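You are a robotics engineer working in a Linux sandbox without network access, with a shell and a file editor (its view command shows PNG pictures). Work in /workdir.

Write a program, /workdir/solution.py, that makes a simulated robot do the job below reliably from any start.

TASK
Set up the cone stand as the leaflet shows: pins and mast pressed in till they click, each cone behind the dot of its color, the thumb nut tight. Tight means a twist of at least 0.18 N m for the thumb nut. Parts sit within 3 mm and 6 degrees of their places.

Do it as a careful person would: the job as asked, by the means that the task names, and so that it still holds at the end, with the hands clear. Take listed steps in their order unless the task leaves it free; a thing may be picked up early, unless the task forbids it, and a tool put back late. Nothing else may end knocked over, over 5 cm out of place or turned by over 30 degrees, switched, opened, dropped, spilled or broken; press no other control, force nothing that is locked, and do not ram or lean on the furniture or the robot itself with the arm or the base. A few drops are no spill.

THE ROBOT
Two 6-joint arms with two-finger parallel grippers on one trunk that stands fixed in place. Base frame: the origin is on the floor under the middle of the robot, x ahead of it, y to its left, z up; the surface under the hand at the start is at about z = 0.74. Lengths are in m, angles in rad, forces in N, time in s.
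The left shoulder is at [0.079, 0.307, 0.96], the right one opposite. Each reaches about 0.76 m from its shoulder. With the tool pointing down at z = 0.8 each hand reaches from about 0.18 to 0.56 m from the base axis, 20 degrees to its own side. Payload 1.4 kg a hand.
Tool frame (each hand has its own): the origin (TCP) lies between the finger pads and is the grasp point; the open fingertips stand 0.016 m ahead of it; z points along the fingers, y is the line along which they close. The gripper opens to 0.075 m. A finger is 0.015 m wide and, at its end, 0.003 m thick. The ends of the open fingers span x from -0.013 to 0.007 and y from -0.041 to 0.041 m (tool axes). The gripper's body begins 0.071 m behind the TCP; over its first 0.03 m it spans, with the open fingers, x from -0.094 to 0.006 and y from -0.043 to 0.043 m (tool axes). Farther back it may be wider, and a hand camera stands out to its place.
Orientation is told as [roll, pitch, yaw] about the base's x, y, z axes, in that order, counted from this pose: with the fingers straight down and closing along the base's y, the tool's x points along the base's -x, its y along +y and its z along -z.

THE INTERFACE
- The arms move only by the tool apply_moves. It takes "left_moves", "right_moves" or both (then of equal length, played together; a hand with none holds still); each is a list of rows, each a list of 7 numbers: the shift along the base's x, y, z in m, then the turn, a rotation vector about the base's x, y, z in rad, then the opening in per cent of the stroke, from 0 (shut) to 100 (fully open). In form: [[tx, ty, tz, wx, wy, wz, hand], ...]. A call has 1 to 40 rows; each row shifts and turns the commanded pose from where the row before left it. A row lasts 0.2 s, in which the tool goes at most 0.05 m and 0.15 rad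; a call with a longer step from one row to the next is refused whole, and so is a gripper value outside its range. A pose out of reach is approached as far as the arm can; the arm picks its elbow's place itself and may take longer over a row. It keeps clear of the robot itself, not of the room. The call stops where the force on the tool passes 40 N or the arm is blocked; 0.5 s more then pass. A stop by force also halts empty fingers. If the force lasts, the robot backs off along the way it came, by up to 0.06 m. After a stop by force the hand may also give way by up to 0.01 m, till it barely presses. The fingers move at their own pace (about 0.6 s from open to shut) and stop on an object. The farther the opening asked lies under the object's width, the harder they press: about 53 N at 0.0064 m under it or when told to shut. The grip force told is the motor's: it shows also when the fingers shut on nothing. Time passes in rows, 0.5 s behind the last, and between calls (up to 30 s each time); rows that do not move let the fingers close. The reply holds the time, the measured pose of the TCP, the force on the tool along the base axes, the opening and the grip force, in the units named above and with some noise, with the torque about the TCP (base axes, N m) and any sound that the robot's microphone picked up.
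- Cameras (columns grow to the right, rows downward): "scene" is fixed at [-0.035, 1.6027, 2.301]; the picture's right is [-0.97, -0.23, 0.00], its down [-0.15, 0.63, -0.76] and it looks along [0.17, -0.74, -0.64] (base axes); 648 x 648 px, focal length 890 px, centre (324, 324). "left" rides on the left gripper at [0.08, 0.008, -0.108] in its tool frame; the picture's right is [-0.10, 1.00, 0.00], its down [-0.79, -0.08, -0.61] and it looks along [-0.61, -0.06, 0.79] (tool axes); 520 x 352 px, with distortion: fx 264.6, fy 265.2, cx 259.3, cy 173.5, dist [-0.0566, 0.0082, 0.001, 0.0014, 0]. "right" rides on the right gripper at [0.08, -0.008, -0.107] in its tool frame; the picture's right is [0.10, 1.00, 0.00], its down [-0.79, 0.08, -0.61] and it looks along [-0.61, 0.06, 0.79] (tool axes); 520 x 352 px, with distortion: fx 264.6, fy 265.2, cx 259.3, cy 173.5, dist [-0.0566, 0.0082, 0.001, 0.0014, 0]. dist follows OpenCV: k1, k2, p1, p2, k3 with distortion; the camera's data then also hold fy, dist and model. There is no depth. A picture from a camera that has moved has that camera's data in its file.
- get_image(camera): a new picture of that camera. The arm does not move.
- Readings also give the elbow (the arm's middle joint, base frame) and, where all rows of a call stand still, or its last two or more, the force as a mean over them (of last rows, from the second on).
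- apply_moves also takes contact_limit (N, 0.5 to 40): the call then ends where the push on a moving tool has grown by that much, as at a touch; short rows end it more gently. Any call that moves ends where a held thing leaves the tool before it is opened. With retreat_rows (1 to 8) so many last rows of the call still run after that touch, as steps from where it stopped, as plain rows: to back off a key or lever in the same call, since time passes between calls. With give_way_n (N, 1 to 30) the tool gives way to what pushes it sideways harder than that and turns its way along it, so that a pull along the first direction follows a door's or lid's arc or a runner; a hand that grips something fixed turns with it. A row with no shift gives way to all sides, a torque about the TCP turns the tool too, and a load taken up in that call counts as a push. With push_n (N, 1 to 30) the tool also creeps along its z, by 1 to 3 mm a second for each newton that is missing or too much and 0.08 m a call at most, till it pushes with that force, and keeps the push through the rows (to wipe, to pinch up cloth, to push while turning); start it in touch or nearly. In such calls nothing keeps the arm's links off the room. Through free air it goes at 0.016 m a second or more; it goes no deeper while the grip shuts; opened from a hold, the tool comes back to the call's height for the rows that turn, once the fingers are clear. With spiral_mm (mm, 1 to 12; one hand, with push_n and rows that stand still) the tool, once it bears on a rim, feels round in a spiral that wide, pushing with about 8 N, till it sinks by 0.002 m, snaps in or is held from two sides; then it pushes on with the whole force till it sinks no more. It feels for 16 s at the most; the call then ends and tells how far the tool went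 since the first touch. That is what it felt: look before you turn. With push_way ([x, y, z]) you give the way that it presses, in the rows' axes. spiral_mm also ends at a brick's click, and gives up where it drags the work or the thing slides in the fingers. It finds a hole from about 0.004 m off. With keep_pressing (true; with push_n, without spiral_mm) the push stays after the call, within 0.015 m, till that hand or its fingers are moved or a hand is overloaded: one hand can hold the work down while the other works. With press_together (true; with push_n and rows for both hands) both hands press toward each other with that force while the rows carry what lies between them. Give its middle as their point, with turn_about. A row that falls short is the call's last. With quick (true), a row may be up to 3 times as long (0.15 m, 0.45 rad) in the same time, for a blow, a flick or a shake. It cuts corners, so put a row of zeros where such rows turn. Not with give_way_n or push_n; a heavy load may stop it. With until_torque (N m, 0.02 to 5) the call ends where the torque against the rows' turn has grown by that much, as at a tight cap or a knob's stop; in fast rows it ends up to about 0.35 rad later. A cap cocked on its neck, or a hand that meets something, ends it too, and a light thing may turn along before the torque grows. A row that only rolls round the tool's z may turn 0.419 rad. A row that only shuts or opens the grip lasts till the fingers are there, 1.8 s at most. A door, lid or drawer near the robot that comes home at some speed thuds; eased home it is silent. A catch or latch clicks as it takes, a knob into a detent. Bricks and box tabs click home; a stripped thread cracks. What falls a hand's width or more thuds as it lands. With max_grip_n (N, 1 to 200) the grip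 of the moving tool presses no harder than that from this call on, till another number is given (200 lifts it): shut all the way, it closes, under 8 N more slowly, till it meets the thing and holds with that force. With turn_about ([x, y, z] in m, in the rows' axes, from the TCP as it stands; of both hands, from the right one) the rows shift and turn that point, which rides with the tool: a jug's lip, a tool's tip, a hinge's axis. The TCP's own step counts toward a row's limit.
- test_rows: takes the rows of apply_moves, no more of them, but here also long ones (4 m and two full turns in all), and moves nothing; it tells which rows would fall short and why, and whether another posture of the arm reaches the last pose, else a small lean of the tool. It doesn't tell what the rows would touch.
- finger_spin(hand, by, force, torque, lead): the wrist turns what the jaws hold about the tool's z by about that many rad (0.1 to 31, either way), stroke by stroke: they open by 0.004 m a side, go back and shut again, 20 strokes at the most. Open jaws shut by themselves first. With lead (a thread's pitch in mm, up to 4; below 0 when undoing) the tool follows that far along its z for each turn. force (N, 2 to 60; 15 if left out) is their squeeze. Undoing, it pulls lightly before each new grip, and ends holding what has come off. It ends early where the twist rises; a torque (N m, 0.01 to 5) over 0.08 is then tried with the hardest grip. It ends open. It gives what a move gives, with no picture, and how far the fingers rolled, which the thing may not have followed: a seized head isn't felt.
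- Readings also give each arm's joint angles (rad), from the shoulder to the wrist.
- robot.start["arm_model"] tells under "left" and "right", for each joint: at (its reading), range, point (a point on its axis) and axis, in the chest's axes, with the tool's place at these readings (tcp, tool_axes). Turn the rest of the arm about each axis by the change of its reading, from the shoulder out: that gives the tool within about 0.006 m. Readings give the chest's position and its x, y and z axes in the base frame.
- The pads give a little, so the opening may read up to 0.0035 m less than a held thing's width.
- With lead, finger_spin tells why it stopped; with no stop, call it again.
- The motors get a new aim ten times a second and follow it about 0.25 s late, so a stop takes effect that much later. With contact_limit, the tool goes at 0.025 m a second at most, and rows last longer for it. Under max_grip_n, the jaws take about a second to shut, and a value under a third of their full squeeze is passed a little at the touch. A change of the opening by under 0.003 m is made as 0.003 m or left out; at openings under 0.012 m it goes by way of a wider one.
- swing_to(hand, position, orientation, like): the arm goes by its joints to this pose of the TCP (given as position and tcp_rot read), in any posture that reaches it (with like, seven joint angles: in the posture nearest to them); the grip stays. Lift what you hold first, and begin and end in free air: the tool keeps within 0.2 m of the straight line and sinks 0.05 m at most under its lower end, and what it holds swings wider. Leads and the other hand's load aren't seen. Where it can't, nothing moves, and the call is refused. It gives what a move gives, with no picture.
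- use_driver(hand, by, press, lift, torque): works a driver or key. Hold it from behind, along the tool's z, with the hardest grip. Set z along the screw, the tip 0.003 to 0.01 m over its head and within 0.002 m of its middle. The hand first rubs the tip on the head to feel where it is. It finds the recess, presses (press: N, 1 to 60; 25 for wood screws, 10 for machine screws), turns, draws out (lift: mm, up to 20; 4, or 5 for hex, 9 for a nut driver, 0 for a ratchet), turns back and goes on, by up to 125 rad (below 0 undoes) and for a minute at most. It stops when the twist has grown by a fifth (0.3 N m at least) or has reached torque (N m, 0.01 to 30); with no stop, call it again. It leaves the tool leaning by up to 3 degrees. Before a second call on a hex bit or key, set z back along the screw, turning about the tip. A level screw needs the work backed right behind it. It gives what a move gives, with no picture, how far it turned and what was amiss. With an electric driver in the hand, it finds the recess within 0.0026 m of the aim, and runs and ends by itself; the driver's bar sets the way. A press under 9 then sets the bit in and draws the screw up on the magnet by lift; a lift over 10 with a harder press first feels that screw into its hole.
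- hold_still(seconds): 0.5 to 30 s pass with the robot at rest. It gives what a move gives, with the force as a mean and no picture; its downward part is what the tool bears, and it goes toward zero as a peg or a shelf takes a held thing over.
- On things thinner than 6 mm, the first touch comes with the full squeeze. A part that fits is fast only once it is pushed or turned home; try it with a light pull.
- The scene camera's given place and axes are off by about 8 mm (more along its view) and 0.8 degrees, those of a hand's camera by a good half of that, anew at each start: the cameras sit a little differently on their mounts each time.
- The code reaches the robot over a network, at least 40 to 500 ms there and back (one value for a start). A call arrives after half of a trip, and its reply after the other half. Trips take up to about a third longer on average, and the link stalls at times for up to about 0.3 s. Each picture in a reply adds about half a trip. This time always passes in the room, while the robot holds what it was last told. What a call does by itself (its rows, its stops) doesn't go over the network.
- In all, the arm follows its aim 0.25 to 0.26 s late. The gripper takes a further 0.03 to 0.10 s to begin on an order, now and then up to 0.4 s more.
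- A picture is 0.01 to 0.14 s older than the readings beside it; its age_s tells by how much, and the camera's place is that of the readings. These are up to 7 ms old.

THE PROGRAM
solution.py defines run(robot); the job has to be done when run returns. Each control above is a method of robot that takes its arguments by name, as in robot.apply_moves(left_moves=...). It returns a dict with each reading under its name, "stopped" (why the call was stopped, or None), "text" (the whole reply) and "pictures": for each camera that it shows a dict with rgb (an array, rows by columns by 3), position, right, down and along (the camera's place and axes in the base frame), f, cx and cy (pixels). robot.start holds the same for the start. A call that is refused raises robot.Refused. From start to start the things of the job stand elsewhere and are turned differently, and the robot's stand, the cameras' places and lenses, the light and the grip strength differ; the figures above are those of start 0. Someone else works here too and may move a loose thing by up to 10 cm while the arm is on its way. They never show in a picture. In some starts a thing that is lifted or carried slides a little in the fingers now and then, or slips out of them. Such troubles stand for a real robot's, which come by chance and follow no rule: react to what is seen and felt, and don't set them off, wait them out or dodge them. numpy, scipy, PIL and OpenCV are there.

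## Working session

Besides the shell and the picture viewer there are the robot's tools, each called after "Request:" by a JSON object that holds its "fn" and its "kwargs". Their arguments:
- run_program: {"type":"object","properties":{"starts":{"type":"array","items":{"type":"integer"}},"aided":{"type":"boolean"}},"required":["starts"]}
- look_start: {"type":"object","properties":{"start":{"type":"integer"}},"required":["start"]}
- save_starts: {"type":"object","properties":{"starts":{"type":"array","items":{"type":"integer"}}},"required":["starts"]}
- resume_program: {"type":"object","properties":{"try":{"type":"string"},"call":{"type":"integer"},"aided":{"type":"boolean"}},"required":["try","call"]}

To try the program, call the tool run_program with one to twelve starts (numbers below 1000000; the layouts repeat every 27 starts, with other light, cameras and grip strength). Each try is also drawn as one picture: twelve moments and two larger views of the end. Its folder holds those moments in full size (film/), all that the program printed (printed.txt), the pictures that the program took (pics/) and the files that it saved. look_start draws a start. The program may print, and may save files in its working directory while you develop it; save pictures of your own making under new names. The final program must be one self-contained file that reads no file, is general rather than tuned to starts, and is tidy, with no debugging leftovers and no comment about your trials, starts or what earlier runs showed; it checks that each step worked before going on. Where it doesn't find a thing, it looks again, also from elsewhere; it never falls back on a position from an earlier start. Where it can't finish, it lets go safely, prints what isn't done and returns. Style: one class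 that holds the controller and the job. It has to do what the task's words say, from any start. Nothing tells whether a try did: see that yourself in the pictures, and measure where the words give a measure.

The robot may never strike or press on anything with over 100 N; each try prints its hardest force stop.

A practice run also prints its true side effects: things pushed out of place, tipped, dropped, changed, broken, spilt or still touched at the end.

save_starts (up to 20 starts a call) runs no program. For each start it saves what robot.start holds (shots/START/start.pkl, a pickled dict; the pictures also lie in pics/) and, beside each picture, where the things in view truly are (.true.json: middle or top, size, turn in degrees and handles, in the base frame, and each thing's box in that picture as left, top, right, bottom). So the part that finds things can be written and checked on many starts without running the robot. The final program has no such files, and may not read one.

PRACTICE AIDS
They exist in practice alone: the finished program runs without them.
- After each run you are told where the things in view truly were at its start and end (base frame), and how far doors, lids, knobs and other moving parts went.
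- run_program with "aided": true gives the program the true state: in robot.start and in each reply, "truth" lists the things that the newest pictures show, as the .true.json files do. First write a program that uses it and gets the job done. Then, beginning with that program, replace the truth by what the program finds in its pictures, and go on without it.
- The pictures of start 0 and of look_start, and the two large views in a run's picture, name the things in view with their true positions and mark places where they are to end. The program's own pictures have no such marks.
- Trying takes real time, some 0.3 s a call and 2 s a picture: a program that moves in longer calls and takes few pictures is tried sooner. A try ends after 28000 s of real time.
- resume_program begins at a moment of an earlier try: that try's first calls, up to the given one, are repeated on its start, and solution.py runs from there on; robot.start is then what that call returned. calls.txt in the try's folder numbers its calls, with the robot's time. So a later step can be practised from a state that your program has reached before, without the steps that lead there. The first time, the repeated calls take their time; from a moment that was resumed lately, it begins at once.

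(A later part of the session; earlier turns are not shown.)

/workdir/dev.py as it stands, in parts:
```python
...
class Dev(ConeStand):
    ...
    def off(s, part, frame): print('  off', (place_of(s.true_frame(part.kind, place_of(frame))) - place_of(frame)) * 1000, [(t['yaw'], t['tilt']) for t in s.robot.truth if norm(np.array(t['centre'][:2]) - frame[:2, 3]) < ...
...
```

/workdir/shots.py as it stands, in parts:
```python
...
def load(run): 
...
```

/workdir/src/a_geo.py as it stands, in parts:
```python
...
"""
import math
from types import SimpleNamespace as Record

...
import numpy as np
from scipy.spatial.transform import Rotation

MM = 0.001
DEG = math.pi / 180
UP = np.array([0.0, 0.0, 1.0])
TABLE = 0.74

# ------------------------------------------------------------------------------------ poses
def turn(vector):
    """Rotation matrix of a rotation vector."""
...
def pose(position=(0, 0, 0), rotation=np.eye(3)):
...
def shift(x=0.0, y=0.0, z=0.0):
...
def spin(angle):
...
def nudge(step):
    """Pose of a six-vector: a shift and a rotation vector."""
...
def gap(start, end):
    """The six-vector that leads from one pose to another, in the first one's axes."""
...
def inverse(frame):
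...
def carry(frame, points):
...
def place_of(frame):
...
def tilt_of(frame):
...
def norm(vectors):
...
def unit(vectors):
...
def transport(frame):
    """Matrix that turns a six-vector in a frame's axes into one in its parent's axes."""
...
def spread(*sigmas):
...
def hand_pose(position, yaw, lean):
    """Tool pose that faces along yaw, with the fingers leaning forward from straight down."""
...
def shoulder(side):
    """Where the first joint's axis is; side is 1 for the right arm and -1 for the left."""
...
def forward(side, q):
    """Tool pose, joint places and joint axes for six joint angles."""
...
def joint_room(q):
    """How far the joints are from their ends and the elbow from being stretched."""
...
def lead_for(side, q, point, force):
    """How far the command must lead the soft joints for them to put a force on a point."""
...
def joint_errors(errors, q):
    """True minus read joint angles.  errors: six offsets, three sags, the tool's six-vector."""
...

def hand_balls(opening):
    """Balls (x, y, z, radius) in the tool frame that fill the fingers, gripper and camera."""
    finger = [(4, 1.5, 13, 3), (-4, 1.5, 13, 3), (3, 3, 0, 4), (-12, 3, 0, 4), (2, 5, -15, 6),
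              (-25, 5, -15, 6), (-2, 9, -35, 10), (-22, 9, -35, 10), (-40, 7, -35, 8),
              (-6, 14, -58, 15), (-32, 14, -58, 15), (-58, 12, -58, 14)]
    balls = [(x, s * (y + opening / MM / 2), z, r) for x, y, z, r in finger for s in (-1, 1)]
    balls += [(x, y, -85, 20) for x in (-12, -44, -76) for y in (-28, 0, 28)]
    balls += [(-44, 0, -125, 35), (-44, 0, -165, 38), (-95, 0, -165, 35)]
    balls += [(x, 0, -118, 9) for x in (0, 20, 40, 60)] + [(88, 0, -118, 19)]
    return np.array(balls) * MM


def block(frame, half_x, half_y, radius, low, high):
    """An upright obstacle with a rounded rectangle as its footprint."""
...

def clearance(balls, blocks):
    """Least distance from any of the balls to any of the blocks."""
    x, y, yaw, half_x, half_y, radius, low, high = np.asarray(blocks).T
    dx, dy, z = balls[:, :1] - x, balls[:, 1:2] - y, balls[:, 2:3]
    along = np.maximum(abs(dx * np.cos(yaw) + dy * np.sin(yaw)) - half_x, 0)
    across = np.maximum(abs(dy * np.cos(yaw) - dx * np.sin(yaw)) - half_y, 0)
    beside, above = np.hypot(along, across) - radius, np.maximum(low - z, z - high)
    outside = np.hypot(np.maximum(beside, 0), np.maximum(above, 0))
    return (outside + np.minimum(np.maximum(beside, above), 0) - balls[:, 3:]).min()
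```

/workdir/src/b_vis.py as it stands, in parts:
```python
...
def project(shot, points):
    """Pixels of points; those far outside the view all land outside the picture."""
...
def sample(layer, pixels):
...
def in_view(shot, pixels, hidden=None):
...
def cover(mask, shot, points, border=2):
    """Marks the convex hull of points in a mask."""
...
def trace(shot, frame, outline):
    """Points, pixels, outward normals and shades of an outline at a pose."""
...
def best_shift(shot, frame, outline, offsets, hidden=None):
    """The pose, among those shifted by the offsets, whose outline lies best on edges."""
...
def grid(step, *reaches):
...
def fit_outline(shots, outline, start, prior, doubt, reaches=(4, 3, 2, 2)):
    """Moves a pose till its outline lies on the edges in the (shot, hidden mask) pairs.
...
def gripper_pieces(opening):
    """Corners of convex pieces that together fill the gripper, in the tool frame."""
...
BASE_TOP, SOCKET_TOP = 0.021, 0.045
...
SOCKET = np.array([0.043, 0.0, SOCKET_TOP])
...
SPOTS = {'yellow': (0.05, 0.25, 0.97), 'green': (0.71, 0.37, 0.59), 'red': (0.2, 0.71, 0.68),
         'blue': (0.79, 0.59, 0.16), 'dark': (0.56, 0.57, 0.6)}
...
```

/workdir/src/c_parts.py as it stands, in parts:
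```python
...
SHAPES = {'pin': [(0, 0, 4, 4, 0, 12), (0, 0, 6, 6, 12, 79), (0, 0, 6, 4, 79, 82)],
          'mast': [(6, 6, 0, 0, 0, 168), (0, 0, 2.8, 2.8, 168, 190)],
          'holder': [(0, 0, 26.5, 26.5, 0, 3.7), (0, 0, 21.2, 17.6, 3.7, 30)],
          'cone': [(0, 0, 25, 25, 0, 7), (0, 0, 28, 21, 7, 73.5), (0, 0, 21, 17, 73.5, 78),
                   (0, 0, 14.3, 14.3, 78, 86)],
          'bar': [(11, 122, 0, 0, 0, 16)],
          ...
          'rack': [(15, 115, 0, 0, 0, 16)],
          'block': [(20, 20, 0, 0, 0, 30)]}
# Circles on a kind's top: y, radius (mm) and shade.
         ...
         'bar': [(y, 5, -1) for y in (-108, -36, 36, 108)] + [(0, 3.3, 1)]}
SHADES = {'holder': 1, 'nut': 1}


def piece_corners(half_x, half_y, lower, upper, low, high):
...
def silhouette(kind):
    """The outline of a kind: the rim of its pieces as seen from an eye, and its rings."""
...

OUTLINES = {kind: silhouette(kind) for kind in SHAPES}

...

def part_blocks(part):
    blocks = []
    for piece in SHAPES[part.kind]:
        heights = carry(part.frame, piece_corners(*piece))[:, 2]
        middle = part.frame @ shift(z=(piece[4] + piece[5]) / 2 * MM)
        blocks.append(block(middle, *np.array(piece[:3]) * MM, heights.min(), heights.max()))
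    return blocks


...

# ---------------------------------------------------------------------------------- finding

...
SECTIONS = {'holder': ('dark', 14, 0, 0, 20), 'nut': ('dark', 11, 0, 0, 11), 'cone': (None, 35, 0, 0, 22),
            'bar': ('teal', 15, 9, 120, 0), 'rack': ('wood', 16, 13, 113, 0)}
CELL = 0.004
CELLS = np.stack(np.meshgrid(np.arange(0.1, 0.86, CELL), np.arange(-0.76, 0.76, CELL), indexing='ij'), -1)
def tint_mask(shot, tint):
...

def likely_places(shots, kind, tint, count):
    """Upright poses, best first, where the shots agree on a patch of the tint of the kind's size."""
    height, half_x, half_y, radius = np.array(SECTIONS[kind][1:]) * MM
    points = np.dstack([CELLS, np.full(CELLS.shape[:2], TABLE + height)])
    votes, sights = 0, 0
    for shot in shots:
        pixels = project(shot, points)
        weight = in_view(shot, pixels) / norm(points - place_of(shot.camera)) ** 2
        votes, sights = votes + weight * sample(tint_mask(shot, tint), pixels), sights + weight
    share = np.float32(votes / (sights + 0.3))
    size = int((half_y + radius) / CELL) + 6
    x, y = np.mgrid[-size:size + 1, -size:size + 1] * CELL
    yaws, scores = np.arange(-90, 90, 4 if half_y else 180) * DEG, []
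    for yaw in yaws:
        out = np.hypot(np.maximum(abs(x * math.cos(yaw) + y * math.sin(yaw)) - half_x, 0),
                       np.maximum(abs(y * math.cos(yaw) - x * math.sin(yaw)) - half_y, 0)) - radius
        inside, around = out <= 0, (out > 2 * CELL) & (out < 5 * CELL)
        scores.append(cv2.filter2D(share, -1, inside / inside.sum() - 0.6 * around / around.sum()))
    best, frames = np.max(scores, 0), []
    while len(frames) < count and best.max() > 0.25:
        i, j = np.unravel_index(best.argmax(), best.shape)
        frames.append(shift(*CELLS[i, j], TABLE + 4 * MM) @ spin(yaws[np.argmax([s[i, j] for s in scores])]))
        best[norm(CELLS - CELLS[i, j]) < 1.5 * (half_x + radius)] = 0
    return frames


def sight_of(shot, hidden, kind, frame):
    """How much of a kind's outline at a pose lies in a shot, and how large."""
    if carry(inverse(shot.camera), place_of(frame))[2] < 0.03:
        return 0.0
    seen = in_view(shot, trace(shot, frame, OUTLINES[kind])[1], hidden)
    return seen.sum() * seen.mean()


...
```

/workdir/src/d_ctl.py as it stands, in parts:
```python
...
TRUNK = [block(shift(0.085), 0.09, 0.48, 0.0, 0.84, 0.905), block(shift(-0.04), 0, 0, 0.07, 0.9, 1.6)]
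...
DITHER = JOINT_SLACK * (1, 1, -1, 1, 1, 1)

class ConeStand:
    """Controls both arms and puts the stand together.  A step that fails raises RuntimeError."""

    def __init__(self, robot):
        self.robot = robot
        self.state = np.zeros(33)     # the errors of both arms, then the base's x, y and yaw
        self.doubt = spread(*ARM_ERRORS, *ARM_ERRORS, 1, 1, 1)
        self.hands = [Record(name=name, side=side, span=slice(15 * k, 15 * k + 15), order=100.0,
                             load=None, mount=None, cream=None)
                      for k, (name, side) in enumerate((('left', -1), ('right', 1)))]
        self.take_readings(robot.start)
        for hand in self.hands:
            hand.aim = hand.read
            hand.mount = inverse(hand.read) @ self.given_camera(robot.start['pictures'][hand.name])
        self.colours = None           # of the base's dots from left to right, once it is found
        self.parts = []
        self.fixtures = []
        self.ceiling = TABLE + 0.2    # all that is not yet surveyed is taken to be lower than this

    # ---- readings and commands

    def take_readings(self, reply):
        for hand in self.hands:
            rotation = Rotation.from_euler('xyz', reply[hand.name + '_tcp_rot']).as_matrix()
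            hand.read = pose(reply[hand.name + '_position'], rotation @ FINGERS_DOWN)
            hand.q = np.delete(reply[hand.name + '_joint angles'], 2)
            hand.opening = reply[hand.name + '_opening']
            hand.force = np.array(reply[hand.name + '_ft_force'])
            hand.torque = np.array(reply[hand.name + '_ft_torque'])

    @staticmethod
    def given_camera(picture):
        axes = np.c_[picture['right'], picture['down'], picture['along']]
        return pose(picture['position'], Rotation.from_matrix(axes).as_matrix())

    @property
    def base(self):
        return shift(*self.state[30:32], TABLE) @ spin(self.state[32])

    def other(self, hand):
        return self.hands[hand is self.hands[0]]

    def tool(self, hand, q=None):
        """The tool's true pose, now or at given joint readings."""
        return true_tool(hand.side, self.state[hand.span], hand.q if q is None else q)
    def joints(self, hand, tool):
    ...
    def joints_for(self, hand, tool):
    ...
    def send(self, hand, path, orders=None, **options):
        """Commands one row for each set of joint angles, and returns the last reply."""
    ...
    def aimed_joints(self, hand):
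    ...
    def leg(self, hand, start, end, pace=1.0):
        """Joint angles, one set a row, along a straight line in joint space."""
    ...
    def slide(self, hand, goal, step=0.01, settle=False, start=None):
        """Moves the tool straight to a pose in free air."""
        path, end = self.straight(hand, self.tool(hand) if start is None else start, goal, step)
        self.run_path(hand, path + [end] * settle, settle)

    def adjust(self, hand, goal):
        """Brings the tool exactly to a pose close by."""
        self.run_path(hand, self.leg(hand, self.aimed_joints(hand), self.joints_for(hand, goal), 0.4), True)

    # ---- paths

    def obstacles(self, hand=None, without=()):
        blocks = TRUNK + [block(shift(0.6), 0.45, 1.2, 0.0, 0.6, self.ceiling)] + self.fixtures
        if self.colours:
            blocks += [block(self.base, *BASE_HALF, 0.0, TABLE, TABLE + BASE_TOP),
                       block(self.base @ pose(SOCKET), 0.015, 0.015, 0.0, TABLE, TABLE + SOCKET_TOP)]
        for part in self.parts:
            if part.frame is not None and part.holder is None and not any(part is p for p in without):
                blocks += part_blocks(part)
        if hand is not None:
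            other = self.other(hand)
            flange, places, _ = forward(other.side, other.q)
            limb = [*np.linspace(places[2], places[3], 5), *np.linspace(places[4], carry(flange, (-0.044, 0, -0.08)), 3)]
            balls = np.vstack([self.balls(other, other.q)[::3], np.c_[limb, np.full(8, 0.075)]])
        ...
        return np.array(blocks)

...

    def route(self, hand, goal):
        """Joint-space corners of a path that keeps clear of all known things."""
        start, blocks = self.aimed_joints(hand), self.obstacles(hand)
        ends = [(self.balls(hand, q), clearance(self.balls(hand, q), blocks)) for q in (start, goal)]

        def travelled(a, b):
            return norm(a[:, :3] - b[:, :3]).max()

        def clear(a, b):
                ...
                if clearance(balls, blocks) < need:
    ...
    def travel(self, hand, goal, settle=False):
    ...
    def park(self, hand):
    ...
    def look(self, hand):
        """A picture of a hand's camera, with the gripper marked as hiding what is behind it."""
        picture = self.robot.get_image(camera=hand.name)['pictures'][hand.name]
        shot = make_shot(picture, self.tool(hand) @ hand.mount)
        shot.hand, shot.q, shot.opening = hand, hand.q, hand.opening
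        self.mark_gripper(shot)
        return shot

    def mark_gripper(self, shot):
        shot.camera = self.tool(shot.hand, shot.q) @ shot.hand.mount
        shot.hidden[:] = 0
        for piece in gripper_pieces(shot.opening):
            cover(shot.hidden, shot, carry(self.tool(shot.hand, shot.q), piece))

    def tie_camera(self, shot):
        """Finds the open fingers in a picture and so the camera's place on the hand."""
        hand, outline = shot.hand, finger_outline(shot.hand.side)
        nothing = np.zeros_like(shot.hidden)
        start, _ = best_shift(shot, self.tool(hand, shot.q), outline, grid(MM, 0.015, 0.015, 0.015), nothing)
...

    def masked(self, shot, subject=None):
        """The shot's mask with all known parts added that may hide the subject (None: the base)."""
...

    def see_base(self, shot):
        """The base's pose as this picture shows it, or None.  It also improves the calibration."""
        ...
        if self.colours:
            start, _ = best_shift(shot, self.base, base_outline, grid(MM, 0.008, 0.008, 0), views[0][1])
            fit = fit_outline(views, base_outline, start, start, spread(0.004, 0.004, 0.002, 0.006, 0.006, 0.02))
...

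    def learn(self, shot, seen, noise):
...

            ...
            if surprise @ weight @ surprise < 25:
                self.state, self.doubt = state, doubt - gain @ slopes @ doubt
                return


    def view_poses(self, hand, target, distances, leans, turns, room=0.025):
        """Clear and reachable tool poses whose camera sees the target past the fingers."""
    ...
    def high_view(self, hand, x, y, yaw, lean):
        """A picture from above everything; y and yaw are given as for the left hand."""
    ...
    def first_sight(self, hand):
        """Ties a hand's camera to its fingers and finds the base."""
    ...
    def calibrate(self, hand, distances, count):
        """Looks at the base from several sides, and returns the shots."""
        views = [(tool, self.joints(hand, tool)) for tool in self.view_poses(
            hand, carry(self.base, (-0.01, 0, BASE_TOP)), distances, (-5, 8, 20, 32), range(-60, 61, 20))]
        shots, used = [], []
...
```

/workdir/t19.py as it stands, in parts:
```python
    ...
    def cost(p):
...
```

```bash
cd /workdir; wc -l src/*.py
sed -n 1,30p x5.py | cut -c1-220
```

```text
  228 src/a_geo.py
  291 src/b_vis.py
  161 src/c_parts.py
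  349 src/d_ctl.py
 1029 total
def experiment(s):
    s.restore('/workdir/runs/011_start4/cp_mast.pkl')
    L, R = s.hands
    get = lambda kind, y: min((p for p in s.parts if p.kind == kind), key=lambda p: abs(p.frame[1, 3] - y))
    s.park(L)
    b = get('bar', 0); top = s.base @ pose(SOCKET) @ shift(z=0.166)
    if abs(wrap(heading(b.frame))) < 1.5: b.frame = b.frame @ spin(math.pi)
    opts = []
    for lean in range(5, 50, 3):
        for y in (0, -0.02, -0.04):
            g = hand_pose((0, y, 0.008), 90 * DEG, lean * DEG) @ shift(0.001, 0, -0.010)
            opts.append((min(joint_room(s.joints(R, f @ g)) for f in (b.frame, shift(z=0.03) @ top)) - 0.002 * lean + y, lean, y, g))
    _, lean, y, g = max(opts, key=lambda o: o[0]); print(_, lean, y)
    s.xpick(R, b, place_of(g), heading(b.frame) / DEG + 90, lean, 0.045, 40, 0.05)
    goal = s.xhover(R, b, top); p = place_of(top)
    s.travel(L, hand_pose(p + (-0.10, 0.12, 0.02), -45 * DEG, 45 * DEG)); s.look(L, 'side')
    for z in (0.008, 0.014, 0.020, 0.026, 0.032, 0.036):
        s.bear(R, shift(z=-z) @ goal, p, [1] * 7, 1.0); s.off(b, top)
    s.look(R, 'down'); s.look(L, 'down')
    s.xrelease(R, b, top, 0.04, 0.05); s.look(L, 'done'); s.park(R); s.tell('bar', 'mast')
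    s.checkpoint('bar')
    n = get('nut', 0)
    g = hand_pose((0, 0, 0.0095), 0, 25 * DEG) @ shift(0.001, 0, -0.009)
    s.xpick(L, n, place_of(g), 10, 25, 0.042, 20, 0.05)
    s.travel(L, hand_pose((0.30, 0.08, 1.03), -60 * DEG, 70 * DEG)); s.look(L, 'up')
    s.travel(R, hand_pose((0.36, -0.03, 0.99), 100 * DEG, 70 * DEG)); s.look(R, 'under'); s.park(R)
    s.checkpoint('nut')
```

```bash
cd /workdir; python3 - <<'E'
s=open('src/c_parts.py').read()
s=s.replace("""          'block': [(20, 20, 0, 0, 0, 30)]}""","""          'block': [(20, 20, 0, 0, 0, 30)],
          'base': [(66, 146, 0, 0, 0, 21)],
          'socket': [(15, 15, 0, 0, 0, 24)]}""")
i=s.index("OUTLINES = {");j=s.index("def part_blocks")
s=s[:i]+'''def filling(kind):
    """Balls (x, y, z, radius) that fill a kind."""
    balls = []
    for half_x, half_y, radius, _, low, high in SHAPES[kind]:
        size = min(half_x + radius, (high - low) / 2, 12)
        inner = piece_corners(max(half_x - size, 0), 0, max(radius - size, 1e-3), 0, 0, 0)[:32:4] / MM
        balls += [(x, y + along, z, size) for x, y, _ in np.unique(inner.round(1) + 0.0, axis=0)
                  for along in np.linspace(-1, 1, 1 + half_y // 10) * max(half_y - size, 0)
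                  for z in np.linspace(low + size, high - size, max(1, int((high - low) / size / 1.5)))]
    return np.array(balls) * MM


OUTLINES = {kind: silhouette(kind) for kind in SHAPES}
HULLS = {kind: np.vstack([piece_corners(*piece) for piece in SHAPES[kind]]) for kind in SHAPES}
BALLS = {kind: filling(kind) for kind in SHAPES}


class Part(Record):
    """A thing of the job.  It lies loose, sits in a parent or is held; frame is None if it is lost."""

    __eq__, __hash__ = object.__eq__, object.__hash__

    def __init__(self, kind, colour=None, parent=None, seat=None):
        super().__init__(kind=kind, colour=colour, parent=parent, seat=seat, frame=None,
                         hand=None, grip=None, place=None, last=np.array([0.4, 0.0, TABLE]))


def outline_of(part):
    """A part's outline without what is sunk in its parent."""
    sunk = SUNK.get((part.kind, part.parent and part.parent.kind), -1) * MM
    return lambda eye: (lambda rows: rows[rows[:, 2] >= sunk])(OUTLINES[part.kind](eye))


def balls_at(frame, balls):
    return np.c_[carry(frame, balls[:, :3]), balls[:, 3]]


def part_blocks(part):
    if tilt_of(part.frame) > 40 * DEG:
        return [block(shift(x, y), 0, 0, radius, z - radius, z + radius)
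                for x, y, z, radius in balls_at(part.frame, BALLS[part.kind])]
    blocks = []
    for half_x, half_y, radius, _, low, high in np.array(SHAPES[part.kind]) * MM:
        middle = part.frame @ shift(z=(low + high) / 2)
        rise = (high - low) / 2 + abs(middle[2, :2]) @ (half_x + radius, half_y + radius)
        blocks.append(block(middle, half_x, half_y, radius, middle[2, 3] - rise, middle[2, 3] + rise))
    return blocks


'''+s[s.index("# ---------------------------------------------------------------------------------- finding"):]
s=s.replace("SHADES = {'holder': 1, 'nut': 1}\n","SHADES = {'holder': 1, 'nut': 1}\nSUNK = {('pin', 'rack'): 11.9, ('pin', 'base'): 11.9, ('mast', 'rack'): 30, ('mast', 'base'): 24}\n")
s=s.replace("def likely_places(shots, kind, tint, count):","def likely_places(views, kind, tint, count):").replace("where the shots agree","where the views agree").replace("""    for shot in shots:
        pixels = project(shot, points)
        weight = in_view(shot, pixels) /""","""    for shot, hidden in views:
        pixels = project(shot, points)
        weight = in_view(shot, pixels, hidden) /""")
s=s[:s.index("def sight_of")]+'''def sight_of(shot, hidden, outline, frame):
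    """How well an outline at a pose shows in a shot: its visible points times their share."""
    if carry(inverse(shot.camera), place_of(frame))[2] < 0.02:
        return 0.0
    seen = in_view(shot, trace(shot, frame, outline)[1], hidden)
    return seen.sum() * seen.mean()


def match(views, outline, frames, offsets, doubt):
    """Fits an outline in (shot, hidden mask) pairs, starting at the best of the shifted poses.

    The fit's share is that of the two best views, each taken by itself.
    """
    start = max((best_shift(shot, frame, outline, offsets, hidden) for shot, hidden in views
                 for frame in frames), key=lambda pair: pair[1])[0]
    fit = fit_outline(views, outline, start, start, doubt, (5, 4, 3, 2, 2))
    if len(views) > 1:
        singles = [fit_outline([view], outline, fit.frame, fit.frame, doubt, (3, 2)) for view in views]
        fit.share = np.mean(sorted([one.share for one in singles if one.hits > 12] or [0])[-2:])
    return fit


def ground_map(views):
    """For each cell, whether it is bare table and whether it is a tray."""
    points = np.dstack([CELLS, np.full(CELLS.shape[:2], TABLE + 2 * MM)])
    layers = []
    for shot, hidden in views:
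        pixels = project(shot, points)
        colour = (sample(shot.smooth, pixels) + 1) / shot.hand.cream
        layers.append(np.ma.array(np.log(colour[..., 0] / colour[..., 2]), mask=~in_view(shot, pixels, hidden)))
    warmth = np.ma.median(np.ma.stack(layers), 0)
    nearest = distance_transform_edt(np.ma.getmaskarray(warmth), return_indices=True)[1]
    warmth = cv2.medianBlur(np.float32(warmth.data[tuple(nearest)]), 5)
    return (warmth > 0.055) & (warmth < 0.22), warmth < -0.14
'''
open('src/c_parts.py','w').write(s)

s=open('src/a_geo.py').read()
s=s.replace("from scipy.spatial","from scipy.ndimage import distance_transform_edt\nfrom scipy.spatial").replace("import math\n","import itertools\nimport math\n")
s=s.replace("TABLE = 0.74\n","TABLE, TRAY = 0.74, 0.748\n")
open('src/a_geo.py','w').write(s)

s=open('src/d_ctl.py').read()
i=s.index("        self.parts = []");j=s.index("    # ---- readings")
s=s[:i]+'''        self.base, self.rack = Part('base'), Part('rack')
        self.socket = Part('socket', parent=self.base, seat=pose(SOCKET * (1, 1, 0) + UP * BASE_TOP))
        self.mast = Part('mast', parent=self.rack, seat=shift(0.08, 0.03))
        self.bar, self.nut = Part('bar'), Part('nut')
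        self.parts = [self.base, self.socket, self.rack, Part('block', parent=self.rack, seat=self.mast.seat),
                      *[Part('pin', parent=self.rack, seat=shift(0, y, 0.004)) for y in (0.09, 0.03, -0.03, -0.09)],
                      self.mast, *[Part('cone', colour) for colour in SPOTS if colour != 'dark'], self.bar,
                      *[Part('holder') for _ in range(4)], self.nut]
        self.ceiling = TABLE + 0.2    # all that is not yet surveyed is taken to be lower than this
        self.bare = self.tray = None  # maps of the ground

'''+s[j:]
i=s.index("    @property\n    def base");j=s.index("    def other(")
s=s[:i]+s[j:]
i=s.index("    def obstacles(");j=s.index("    def route(")
s=s[:i]+'''    def blocks(self, without=()):
        """The robot's trunk and all parts that are known and not held."""
        return TRUNK + [piece for part in self.parts if part.frame is not None and part.hand is None
                        and part not in without for piece in part_blocks(part)]

    def obstacles(self, hand):
        """All that a hand has to keep clear of, the table and the other arm included."""
        other = self.other(hand)
        flange, places, _ = forward(other.side, other.q)
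        limb = [*np.linspace(places[2], places[3], 5), *np.linspace(places[4], carry(flange, (-0.044, 0, -0.08)), 3)]
        balls = np.vstack([self.balls(other, other.q)[::2], np.c_[limb, np.full(8, 0.075)]])
        return np.array(self.blocks() + [floor(self.ceiling)] + [
            block(shift(x, y), 0, 0, radius + 0.01, z - radius, z + radius) for x, y, z, radius in balls])

    def balls(self, hand, q, opening=None, load=True):
        """Balls that fill the hand, its load and the forearm; the fingers come first."""
        errors = self.state[hand.span]
        flange, places, _ = forward(hand.side, q + joint_errors(errors, q))
        own = hand_balls(hand.opening if opening is None else opening)
        if load and hand.load is not None:
            own = np.vstack([own, balls_at(hand.load.grip, BALLS[hand.load.kind])])
        arm = np.c_[np.linspace(places[2], places[3], 5), np.full(5, 0.045)]
        return np.vstack([balls_at(flange @ nudge(errors[9:]), own), arm])

'''+s[j:]
s=s.replace('''    # ---- paths
''','''    def bring(self, hand, goal, point, tolerance):
        """Moves the tool to a pose and corrects it till a point that rides with it is exact."""
        self.slide(hand, goal, settle=True)
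        for _ in range(3):
            if norm(carry(self.tool(hand) @ inverse(goal), point) - point) < tolerance:
                break
            self.adjust(hand, goal)

    def bear(self, hand, goal, point, forces, wiggle=0.0):
        """Presses a point down with one force a row, by leading the soft joints past a pose."""
        q = self.joints_for(hand, goal)
        path = [q + lead_for(hand.side, q, point, -UP * force)
                + wiggle * DITHER * (-1) ** k * (k < len(forces) - 1) for k, force in enumerate(forces)]
        return self.send(hand, self.leg(hand, self.aimed_joints(hand), path[0])[:-1] + path)

    # ---- paths
''')
i=s.index("    def mark_gripper(");j=s.index("    def tie_camera(")
s=s[:i]+'''    def mark_gripper(self, shot):
        shot.camera = self.tool(shot.hand, shot.q) @ shot.hand.mount
        shot.hidden[:] = 0
        for hand, q, opening in ((shot.hand, shot.q, shot.opening), shot.other):
            for piece in gripper_pieces(opening):
                corners = carry(self.tool(hand, q), piece)
                if hand is shot.hand or carry(inverse(shot.camera), corners)[:, 2].min() > 0.03:
                    cover(shot.hidden, shot, corners)

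'''+s[j:]
s=s.replace("""        shot.hand, shot.q, shot.opening = hand, hand.q, hand.opening
""","""        other = self.other(hand)
        shot.hand, shot.q, shot.opening, shot.other = hand, hand.q, hand.opening, (other, other.q, other.opening)
""").replace("with the gripper marked as hiding what is behind it","with the grippers marked as hiding what is behind them")
i=s.index("    def masked(");j=s.index("    def see_base(")
s=s[:i]+'''    def put(self, part, frame):
        """Notes where a part is, and with it all that sits in it."""
        part.frame = frame
        if frame is not None:
            part.last = place_of(frame)
        for child in self.parts:
            if child.parent is part:
                self.put(child, None if frame is None else frame @ child.seat)

    def masked(self, shot, subject=None):
        """The shot's mask with the known parts added that may hide the subject (None: any)."""
        hidden, eye = shot.hidden.copy(), place_of(shot.camera)
        for part in self.parts:
            if part.frame is None or part in (subject, self.base, self.socket):
                continue
            frame = self.tool(part.hand) @ part.grip if part.hand else part.frame
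            corners = carry(frame, HULLS[part.kind])
            if subject is not None and not part.hand and part.parent is not subject and (
                    corners[:, 2].max() < subject.frame[2, 3] + 0.008 or part is subject.parent
                    or norm(frame[:2, 3] - eye[:2]) > norm(subject.frame[:2, 3] - eye[:2]) - 0.01):
                continue
            if carry(inverse(shot.camera), corners)[:, 2].min() > 0.01:
                cover(hidden, shot, corners, 3)
        return hidden

'''+s[j:]
s=s.replace("best_shift(shot, self.base, base_outline","best_shift(shot, self.base.frame, base_outline").replace("carry(self.base, (-0.01","carry(self.base.frame, (-0.01")
s=s.replace("""                self.state, self.doubt = state, doubt - gain @ slopes @ doubt
                return

""","""                self.state, self.doubt = state, doubt - gain @ slopes @ doubt
                break
        self.put(self.base, shift(*self.state[30:32], TABLE) @ spin(self.state[32]))
""")
open('src/d_ctl.py','w').write(s)
s=open('src/a_geo.py').read()
s=s.replace('''def clearance(balls''','''def floor(height):
    return block(shift(0.6), 0.45, 1.2, 0.0, 0.6, height)


def clearance(balls''')
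open('src/a_geo.py','w').write(s)
E
cat > src/e_see.py <<'E'

    # ---- finding the parts

    def survey(self):
        """Calibrates both arms, maps the ground and finds all parts."""
        for hand in self.hands:
            self.slide(hand, shift(z=1.01 - self.tool(hand)[2, 3]) @ self.tool(hand), 0.03)
        shots = []
        for hand in self.hands:
            self.park(self.other(hand))
            self.first_sight(hand)
            shots += self.calibrate(hand, (0.36, 0.42, 0.48), 3)
            for view in HIGH_VIEWS:
                shots.append(self.high_view(hand, *view))
                self.see_base(shots[-1])
        self.study(shots)
        self.find_lost()
        self.ceiling = TRAY
        for hand in self.hands[::-1]:
            self.park(self.other(hand))
            self.calibrate(hand, (0.2, 0.25), 3)

    def study(self, shots):
        for shot in shots:
            self.mark_gripper(shot)
        for part in self.lost():
            self.identify(part, shots)
        self.bare, self.tray = ground_map([(shot, self.masked(shot)) for shot in shots])

    def lost(self):
        return [part for part in self.parts if part.frame is None and part.parent is None]

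    def find_lost(self):
        """Looks from above for the parts whose places are not known, nearest views first."""
        if not self.lost():
            return
        near, shots = self.lost()[0].last, []

        def distance(hand, view):
            x, y, yaw, lean = view
            ahead = 0.35 * math.tan((lean + 19) * DEG) - 0.1
            return math.hypot(x + ahead * math.cos(yaw * DEG) - near[0],
                              y + ahead * math.sin(yaw * DEG) + hand.side * near[1])

        for hand, view in sorted(itertools.product(self.hands, HIGH_VIEWS + MORE_VIEWS),
                                 key=lambda pair: distance(*pair))[:16]:
            self.park(self.other(hand))
            shots.append(self.high_view(hand, *view))
            if len(shots) % 2 == 0:
                for part in self.lost():
                    self.identify(part, shots[-6:])
                if not self.lost():
                    return
        raise RuntimeError(f'the {self.lost()[0].kind} is not found')

    def identify(self, part, shots):
        """Searches the whole table in some shots for a lost part."""
        views, best, last = [(shot, self.masked(shot)) for shot in shots], None, part.last
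        for frame in likely_places(views, part.kind, part.colour or SECTIONS[part.kind][0], 4):
            part.frame = frame
            fit = self.fit_resting(part, shots, 0.012)
            if fit is not None and (best is None or fit.share > best.share):
                best = fit
                if fit.share > 0.75:
                    break
        part.frame, part.last = None, last
        if best is not None and best.share > 0.5:
            self.put(part, best.frame)

    def fit_resting(self, part, shots, reach):
        """Fits a part that is not held in its three best shots; None if none shows enough of it."""
        outline = outline_of(part)
        views = [(shot, self.masked(shot, part)) for shot in shots]
        sights = [sight_of(*view, outline, part.frame) for view in views]
        views = [views[k] for k in np.argsort(sights)[-3:] if sights[k] > max(12, 0.3 * max(sights))]
        if not views:
            return None
        tilt = 0.15 if part.parent is None and part.kind in ('holder', 'bar', 'nut') else 0.015
        middle = shift(z=SHAPES[part.kind][-1][-1] * MM / 2)
        fits = [match(views, outline, [part.frame @ middle @ pose(rotation=turn((0, roll, 0))) @ inverse(middle)],
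                      grid(max(0.7 * MM, reach / 10), reach, reach, 0),
                      spread(0.005, 0.005, 0.003, tilt, tilt, 0.06))
                for roll in ((0, -0.4, 0.4) if part.kind == 'bar' and part.parent is None else (0,))]
        return max(fits, key=lambda fit: fit.share)

    def relocate(self, part, shot, reach):
        """Refits a part near where it was, and tells whether it is there."""
        fit = self.fit_resting(part, [shot], reach)
        if fit is None or fit.share < 0.45:
            return False
        if part.parent is not None:
            part.seat = inverse(part.parent.frame) @ fit.frame
        self.put(part, fit.frame)
        return True

    def check_surroundings(self, shot):
        """Raises if a loose part that should show in a shot has been moved."""
        moved = []
        for part in self.parts:
            if part.kind not in SECTIONS or part.frame is None or part.parent or part.hand:
                continue
            if not 0.03 < carry(inverse(shot.camera), place_of(part.frame))[2] < 0.35:
                continue
            _, pixels, normals, _ = trace(shot, part.frame, outline_of(part))
            pixels = pixels - 5 * normals
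            seen = in_view(shot, pixels, self.masked(shot, part))
            if seen.sum() > 25 and seen.mean() > 0.4:
                tinted = sample(tint_mask(shot, part.colour or SECTIONS[part.kind][0]), pixels)[seen].mean()
                if tinted < 0.35 and not self.relocate(part, shot, 0.012):
                    moved.append(part)
        for part in moved:
            self.put(part, None)
        if moved:
            raise RuntimeError(f'the {moved[0].kind} has been moved')

    # ---- measuring a held part

    def fit_held(self, part, shot):
        """Fits a part in its own hand's shot; it may have slid or turned between the fingers."""
        tool, outline = shot.camera @ inverse(part.hand.mount), OUTLINES[part.kind]
        part.frame = tool @ part.grip
        views, lever = [(shot, shot.hidden)], transport(inverse(part.grip))
        roll = 0.01 if part.kind in ('pin', 'mast') else 0.04
        doubt = lever @ spread(0.002, 0.001, 0.003, roll, 0.05, roll) @ lever.T
        fit = fit_outline(views, outline, part.frame, part.frame, doubt, (6, 4, 3, 2, 2))
        if fit.share < 0.75:
            frames = [tool @ pose(rotation=turn((0, angle * DEG, 0))) @ part.grip for angle in range(-24, 25, 4)]
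            wide = match(views, outline, frames, grid(1.5 * MM, 0.003, 0.003, 0.018), doubt)
            fit = wide if wide.share > fit.share + 0.1 else fit
        return fit

    def anchor(self, shots, reference):
        """Shifts each shot's camera so that the reference shows just where it is believed to be."""
        if reference is self.base:
            sights = [(self.see_base(shot), inverse(shot.camera)) for shot in shots]
        else:
            fit = self.fit_resting(reference, shots, 0.005)
            if fit is not None and fit.share > 0.5:
                reference.seat = inverse(reference.parent.frame) @ fit.frame
                self.put(reference, fit.frame)
            sights = []
            for shot in shots:
                fit = fit_outline([(shot, self.masked(shot, reference))], outline_of(reference), reference.frame,
                                  reference.frame, spread(*[0.002] * 3, *[0.005] * 3))
                sights.append((fit.frame if fit.share > 0.5 and fit.hits > 30 else None, inverse(shot.camera)))
        for shot, (seen, into) in zip(shots, sights):
            shot.anchored = seen is not None
            if shot.anchored:
                shot.camera = reference.frame @ inverse(into @ seen)

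    def measure(self, part, reference, lookouts):
        """Measures a held part against a reference, with its own camera and the other from lookouts."""
        hand, witness, shots = part.hand, self.other(part.hand), []
        for lookout in sorted(lookouts, key=lambda tool: norm(gap(self.tool(witness), tool))):
            if norm(gap(self.tool(witness), lookout)[:3]) > 0.02:
                self.travel(witness, lookout)
            shots.append(self.look(witness))
        own = self.look(hand)
        self.anchor(shots + [own], reference)
        fit = self.fit_held(part, own)
        if fit.share < 0.4:
            raise RuntimeError(f'the {part.kind} does not show in the fingers')
        part.frame = fit.frame
        views = [(shot, self.masked(shot, part)) for shot in shots if shot.anchored]
        if views:
            slack = 0.7 * MM if own.anchored else 2 * MM
            doubt = 3 * fit.doubt + spread(*[slack] * 3, *[0.004] * 3)
            joint = fit_outline(views, OUTLINES[part.kind], fit.frame, fit.frame, doubt, (6, 4, 3, 2, 2))
            part.frame = joint.frame if joint.share > 0.35 else fit.frame
        part.grip = inverse(self.tool(hand)) @ part.frame

    def lookouts(self, part, target, count):
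        """Poses for the other hand from which its camera sees a point under a held part."""
        hand, witness = part.hand, self.other(part.hand)
        blocks, balls = self.blocks([self.base, self.socket, self.mast]), self.balls(hand, hand.q)
        options = []
        for tool in self.view_poses(witness, target, (0.2, 0.24, 0.29), (12, 25, 38, 52), range(-90, 91, 15), 0.04):
            way = place_of(tool @ witness.mount) - target
            ray = np.c_[target + np.linspace(0.08, 0.8, 24)[:, None] * way, np.zeros(24)]
            if min(clearance(ray, blocks), (norm(ray[:, None, :3] - balls[:, :3]) - balls[:, 3]).min()) > 0.006:
                options.append((tool, unit(way), norm(way)))
        ways = [unit(place_of(self.tool(hand) @ hand.mount) - target)] if count == 1 else []
        best = max(itertools.combinations(options, min(count, len(options))), key=lambda chosen: (
            min([0.8] + [norm(np.cross(a, b)) for a, b in itertools.combinations(ways + [o[1] for o in chosen], 2)])
            - sum(option[2] + 0.3 * option[1][2] for option in chosen)))
        return [option[0] for option in best]
E
cat > src/f_plan.py <<'E'

    # ---- planning a grasp

    def grasp_pose(self, part, azimuth, lean, follow):
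        """The tool's pose for taking a part; follow is the share of the part's tilt that it takes on."""
        spec, tipped = GRIPS[part.kind], np.cross(UP, part.frame[:3, 2])
        level = turn(-unit(tipped) * tilt_of(part.frame) * (1 - follow * (tilt_of(part.frame) > 5 * DEG)))
        frame = pose(carry(part.frame, UP * spec.height), level @ part.frame[:3, :3])
        tool = frame @ hand_pose((0, 0, 0), azimuth, lean) @ shift(z=-spec.ahead)
        tips = balls_at(tool, hand_balls(spec.wide)[:FINGER_BALLS])
        return pose(frame[:3, 2] * max(0.0, TABLE + 2 * MM - (tips[:, 2] - tips[:, 3]).min())) @ tool

    def ease(self, hand, tools, opening, others, own):
        """Up to 1: how much room the joints and the hand have at all of some poses; 0 if too little.

        Only the gripper's body has to keep clear of the blocks called own.
        """
        poses = []
        for tool in tools:
            poses.append(self.joints(hand, tool))
            if joint_room(poses[-1]) < 0.04:
                return 0.0
        worst = 1.0
        for q in poses:
            balls = self.balls(hand, q, opening, False)
            worst = min(worst, joint_room(q) / 0.2, clearance(balls, others) / 0.015,
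                        clearance(balls[FINGER_BALLS:], own) / 0.015)
            if worst < 0.15:
                return 0.0
        return worst * (1 - 0.04 * abs(poses[0][5]) - 0.1 * abs(poses[0][4] - math.pi / 2))

    def takings(self, part):
        """For each hand's name and lean: the ease, azimuth and follow of the best way to take a part."""
        spec = GRIPS[part.kind]
        near = [p for p in self.parts if p is part or p is part.parent is self.base]
        others = np.array(self.blocks(near))
        own = np.array([floor(TRAY - 0.004)] + [piece for p in near for piece in part_blocks(p)])
        found = {}
        for hand, lean in itertools.product(self.hands, spec.leans):
            options = []
            for follow in (1, 0.5, 0) if tilt_of(part.frame) > 5 * DEG else (1,):
                for azimuth in np.array(spec.azimuths) * DEG:
                    tool = self.grasp_pose(part, azimuth, lean * DEG, follow)
                    tools = [tool, shift(z=spec.lift) @ tool, tool @ shift(z=-0.045), tool @ shift(z=-0.09)]
                    options.append((self.ease(hand, tools, spec.wide, others, own) * (0.5 + follow / 2),
                                    azimuth, follow))
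            found[hand.name, lean] = max(options)
        return found

    def settings(self, hand, part, grip, place):
        """The ease of setting a part down at a place, for each turn about the place's z."""
        spec, seat = GRIPS[part.kind], place_frame(place)
        near = [p for p in self.parts if p.frame is not None and p is not part and place.parent is not None
                and (p is self.base or norm(p.frame[:2, 3] - seat[:2, 3]) < 0.01)]
        others = np.array(self.blocks(near + [part]))
        own = np.array([floor(TRAY - 0.004)] + [piece for p in near for piece in part_blocks(p)])
        eases = {}
        for angle in spec.turns:
            tool = seat @ spin(angle * DEG) @ inverse(grip)
            tools = [tool, shift(z=place.entry + HOVER) @ tool, tool @ shift(z=-0.05)]
            eases[angle] = self.ease(hand, tools, spec.width + 0.014, others, own)
        return eases

    @staticmethod
    def widest_stroke(eases):
        """The longest run of turns (degrees, lowest and highest) that are all easy."""
        runs = [list(run) for easy, run in itertools.groupby(range(-360, 360, 15), lambda a: eases[a % 360] > 0.35)
                if easy]
        longest = max(runs, key=len, default=[0])
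        return longest[0], longest[-1]

    def leavings(self, part, place):
        """For each hand's name and lean: the ease of the best way to set a part down at a place."""
        spec, found = GRIPS[part.kind], {}
        for hand, lean in itertools.product(self.hands, spec.leans):
            tool = hand_pose(UP * spec.height, spec.azimuths[0] * DEG, lean * DEG) @ shift(z=-spec.ahead)
            eases = self.settings(hand, part, inverse(tool), place)
            if part is self.nut and place.parent:
                low, high = self.widest_stroke(eases)
                found[hand.name, lean] = min(1.0, (high - low) / 165) * (high - low >= 30)
            else:
                found[hand.name, lean] = max(eases.values())
        return found

    def pair_up(self, part, place, takings, leavings):
        """The best plan that takes a part to a place; its ease is 0 if there is none."""
        def ease(key):
            return min(takings[key][0], leavings[key]) * (1 - 0.012 * abs(key[1] - GRIPS[part.kind].leans[0]))

        key = max(takings, key=ease)
        return Record(part=part, place=place, hand=self.hands[key[0] == 'right'], lean=key[1] * DEG,
                      azimuth=takings[key][1], follow=takings[key][2], ease=ease(key))

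    def plan(self, part, place):
        return self.pair_up(part, place, self.takings(part), self.leavings(part, place))

    def next_plan(self, parts, places):
        """Shares places out among parts and chooses what to do first: far places before near ones."""
        takings = [self.takings(part) for part in parts]
        leavings = [self.leavings(parts[0], place) for place in places]
        table = [[self.pair_up(part, place, taking, leaving) for place, leaving in zip(places, leavings)]
                 for part, taking in zip(parts, takings)]
        choices = [[row[k] for row, k in zip(table, order)] for order in itertools.permutations(range(len(places)))]
        plans = max((plans for plans in choices if all(p.part.colour == p.place.colour for p in plans)),
                    key=lambda plans: sum(math.log(plan.ease + 0.01) for plan in plans))
        return max(plans, key=lambda plan: (
            min(plan.ease, 0.4), round(norm(place_of(place_frame(plan.place)) - shoulder(plan.hand.side)), 2),
            plan.ease))

    def spare_plan(self, part, places, keep_out=()):
        """A plan that sets a part down on free, level ground from where it can reach one of its places."""
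        half_x, half_y, radius = np.array(SHAPES[part.kind][0][:3]) * MM
        reach = [int(size / CELL) * 2 + 1 for size in (half_x + radius + 0.008, 0.8 * half_y + radius + 0.008)]
        blocks, spots = np.array(self.blocks([part])[len(TRUNK):] + list(keep_out)), []
        for ground, height in ((self.bare, TABLE), (self.tray, TRAY)):
            level = cv2.erode(np.uint8(ground), np.ones(reach, np.uint8))[::3, ::3] > 0
            for x, y in CELLS[::3, ::3][level]:
                away = math.hypot(x - 0.06, abs(y) - 0.3)
                if 0.24 < away < 0.52:
                    room = clearance(balls_at(shift(x, y, height), BALLS[part.kind]), blocks)
                    if room > 0.012:
                        spots.append((abs(away - 0.36) + 0.25 * abs(y) + 0.2 * norm(part.frame[:2, 3] - (x, y))
                                      - 4 * min(room, 0.045), x, y, height))
        takings, onward = self.takings(part), [self.leavings(part, place) for place in places]
        origin, tried, best = part.frame, [], None
        for _, *spot in sorted(spots):
            if len(tried) < 14 and all(norm(np.subtract(spot, other)) > 0.045 for other in tried):
                tried.append(spot)
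                place = new_place(None, shift(*spot))
                plan = self.pair_up(part, place, takings, self.leavings(part, place))
                if plan.ease > 0 and places:
                    part.frame = shift(*spot)
                    again = self.takings(part)
                    plan.ease = min(plan.ease, max(self.pair_up(part, None, again, leaving).ease for leaving in onward))
                    part.frame = origin
                if best is None or plan.ease > best.ease:
                    best = plan
                if best.ease > 0.55:
                    break
        if best is None or best.ease == 0:
            raise RuntimeError(f'there is no way to move the {part.kind}')
        return best
E
cat >> src/c_parts.py <<'E'


# ----------------------------------------------------------------------------------- grasps

def grip_spec(height, ahead, width, wide, lift, force, leans, azimuths=range(0, 360, 15), turns=None):
    """How a kind is held.

    The pads' middle lies at a height on it and ahead of the TCP; the fingers open wide, close to
    its width and lift it (all in mm).  The first of the leans is the best.  The hand may face along
    the azimuths in its frame, and it fits its place at the turns (all in degrees).
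    """
    return Record(height=height * MM, ahead=ahead * MM, width=width * MM, wide=wide * MM, lift=lift * MM,
                  force=force, leans=leans, azimuths=azimuths, turns=turns or azimuths)


GRIPS = {'pin': grip_spec(62, 0, 11.5, 38, 24, 60, (25, 18, 32, 38, 44, 50)),
         'holder': grip_spec(23.5, 0, 40, 62, 25, 30, (12, 3, 20, 28, 35, 41, 46)),
         'cone': grip_spec(66, 0, 45, 66, 25, 20, (15, 5, 23, 30, 36, 42, 48)),
         'mast': grip_spec(140, 0, 11.5, 38, 40, 60, (18, 10, 25, 31, 37, 43), range(0, 360, 90)),
         'bar': grip_spec(12, 9, 22, 46, 30, 40, (15, 5, 23, 30, 35, 40), (90, 270), (0, 180)),
         'nut': grip_spec(11.5, 9, 25, 44, 30, 20, (20, 12, 26, 32, 38, 44)),
         'socket': grip_spec(17, 4, 30, 56, 0, 50, (20, 10, 28, 35, 41, 47), (0,))}
HOVER = 0.012


def new_place(parent, seat, entry=0, free=0, lookouts=0, colour=None):
    """Where a part goes: a seat in its parent's frame, or in the robot's for no parent.

    entry is how far above its seat the part first meets its counterpart, and free how far above it
    it stops sliding freely (mm).  The other hand watches it go in from so many lookouts.
    """
    return Record(parent=parent, seat=seat, entry=entry * MM, free=free * MM, lookouts=lookouts, colour=colour)


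def place_frame(place):
    return place.seat if place.parent is None else place.parent.frame @ place.seat
E
python3 - <<'E'
s=open('/workdir/src/a_geo.py').read()
s=s.replace("def hand_balls(opening):","FINGER_BALLS = 24\n\n\n@functools.lru_cache(64)\ndef hand_balls(opening):").replace("import itertools\n","import functools\nimport itertools\n")
s=s.replace("clearance\n\nFINGER","clearance\n\nFINGER")
open('/workdir/src/a_geo.py','w').write(s)
s=open('/workdir/src/d_ctl.py').read()
s=s.replace("\n\nclass ConeStand:","""# Views from above as the left hand takes them: x, y, yaw and lean (degrees).
HIGH_VIEWS = [(0.37, 0.12, -15, 20), (0.30, 0.05, -80, 6), (0.30, 0.25, -70, 6), (0.30, 0.44, -65, 6),
              (0.40, 0.30, 0, 24), (0.36, 0.47, 15, 16), (0.30, 0.36, 75, 6), (0.30, 0.17, 60, 6)]
MORE_VIEWS = [(0.28, 0.30, 0, 2), (0.29, 0.10, -30, 3), (0.28, 0.52, 60, 8), (0.42, 0.2, 50, 20),
              (0.42, 0.42, -45, 20), (0.33, 0.0, -10, 14)]


class ConeStand:""")
open('/workdir/src/d_ctl.py','w').write(s)
E
```

```text
(no output)
```

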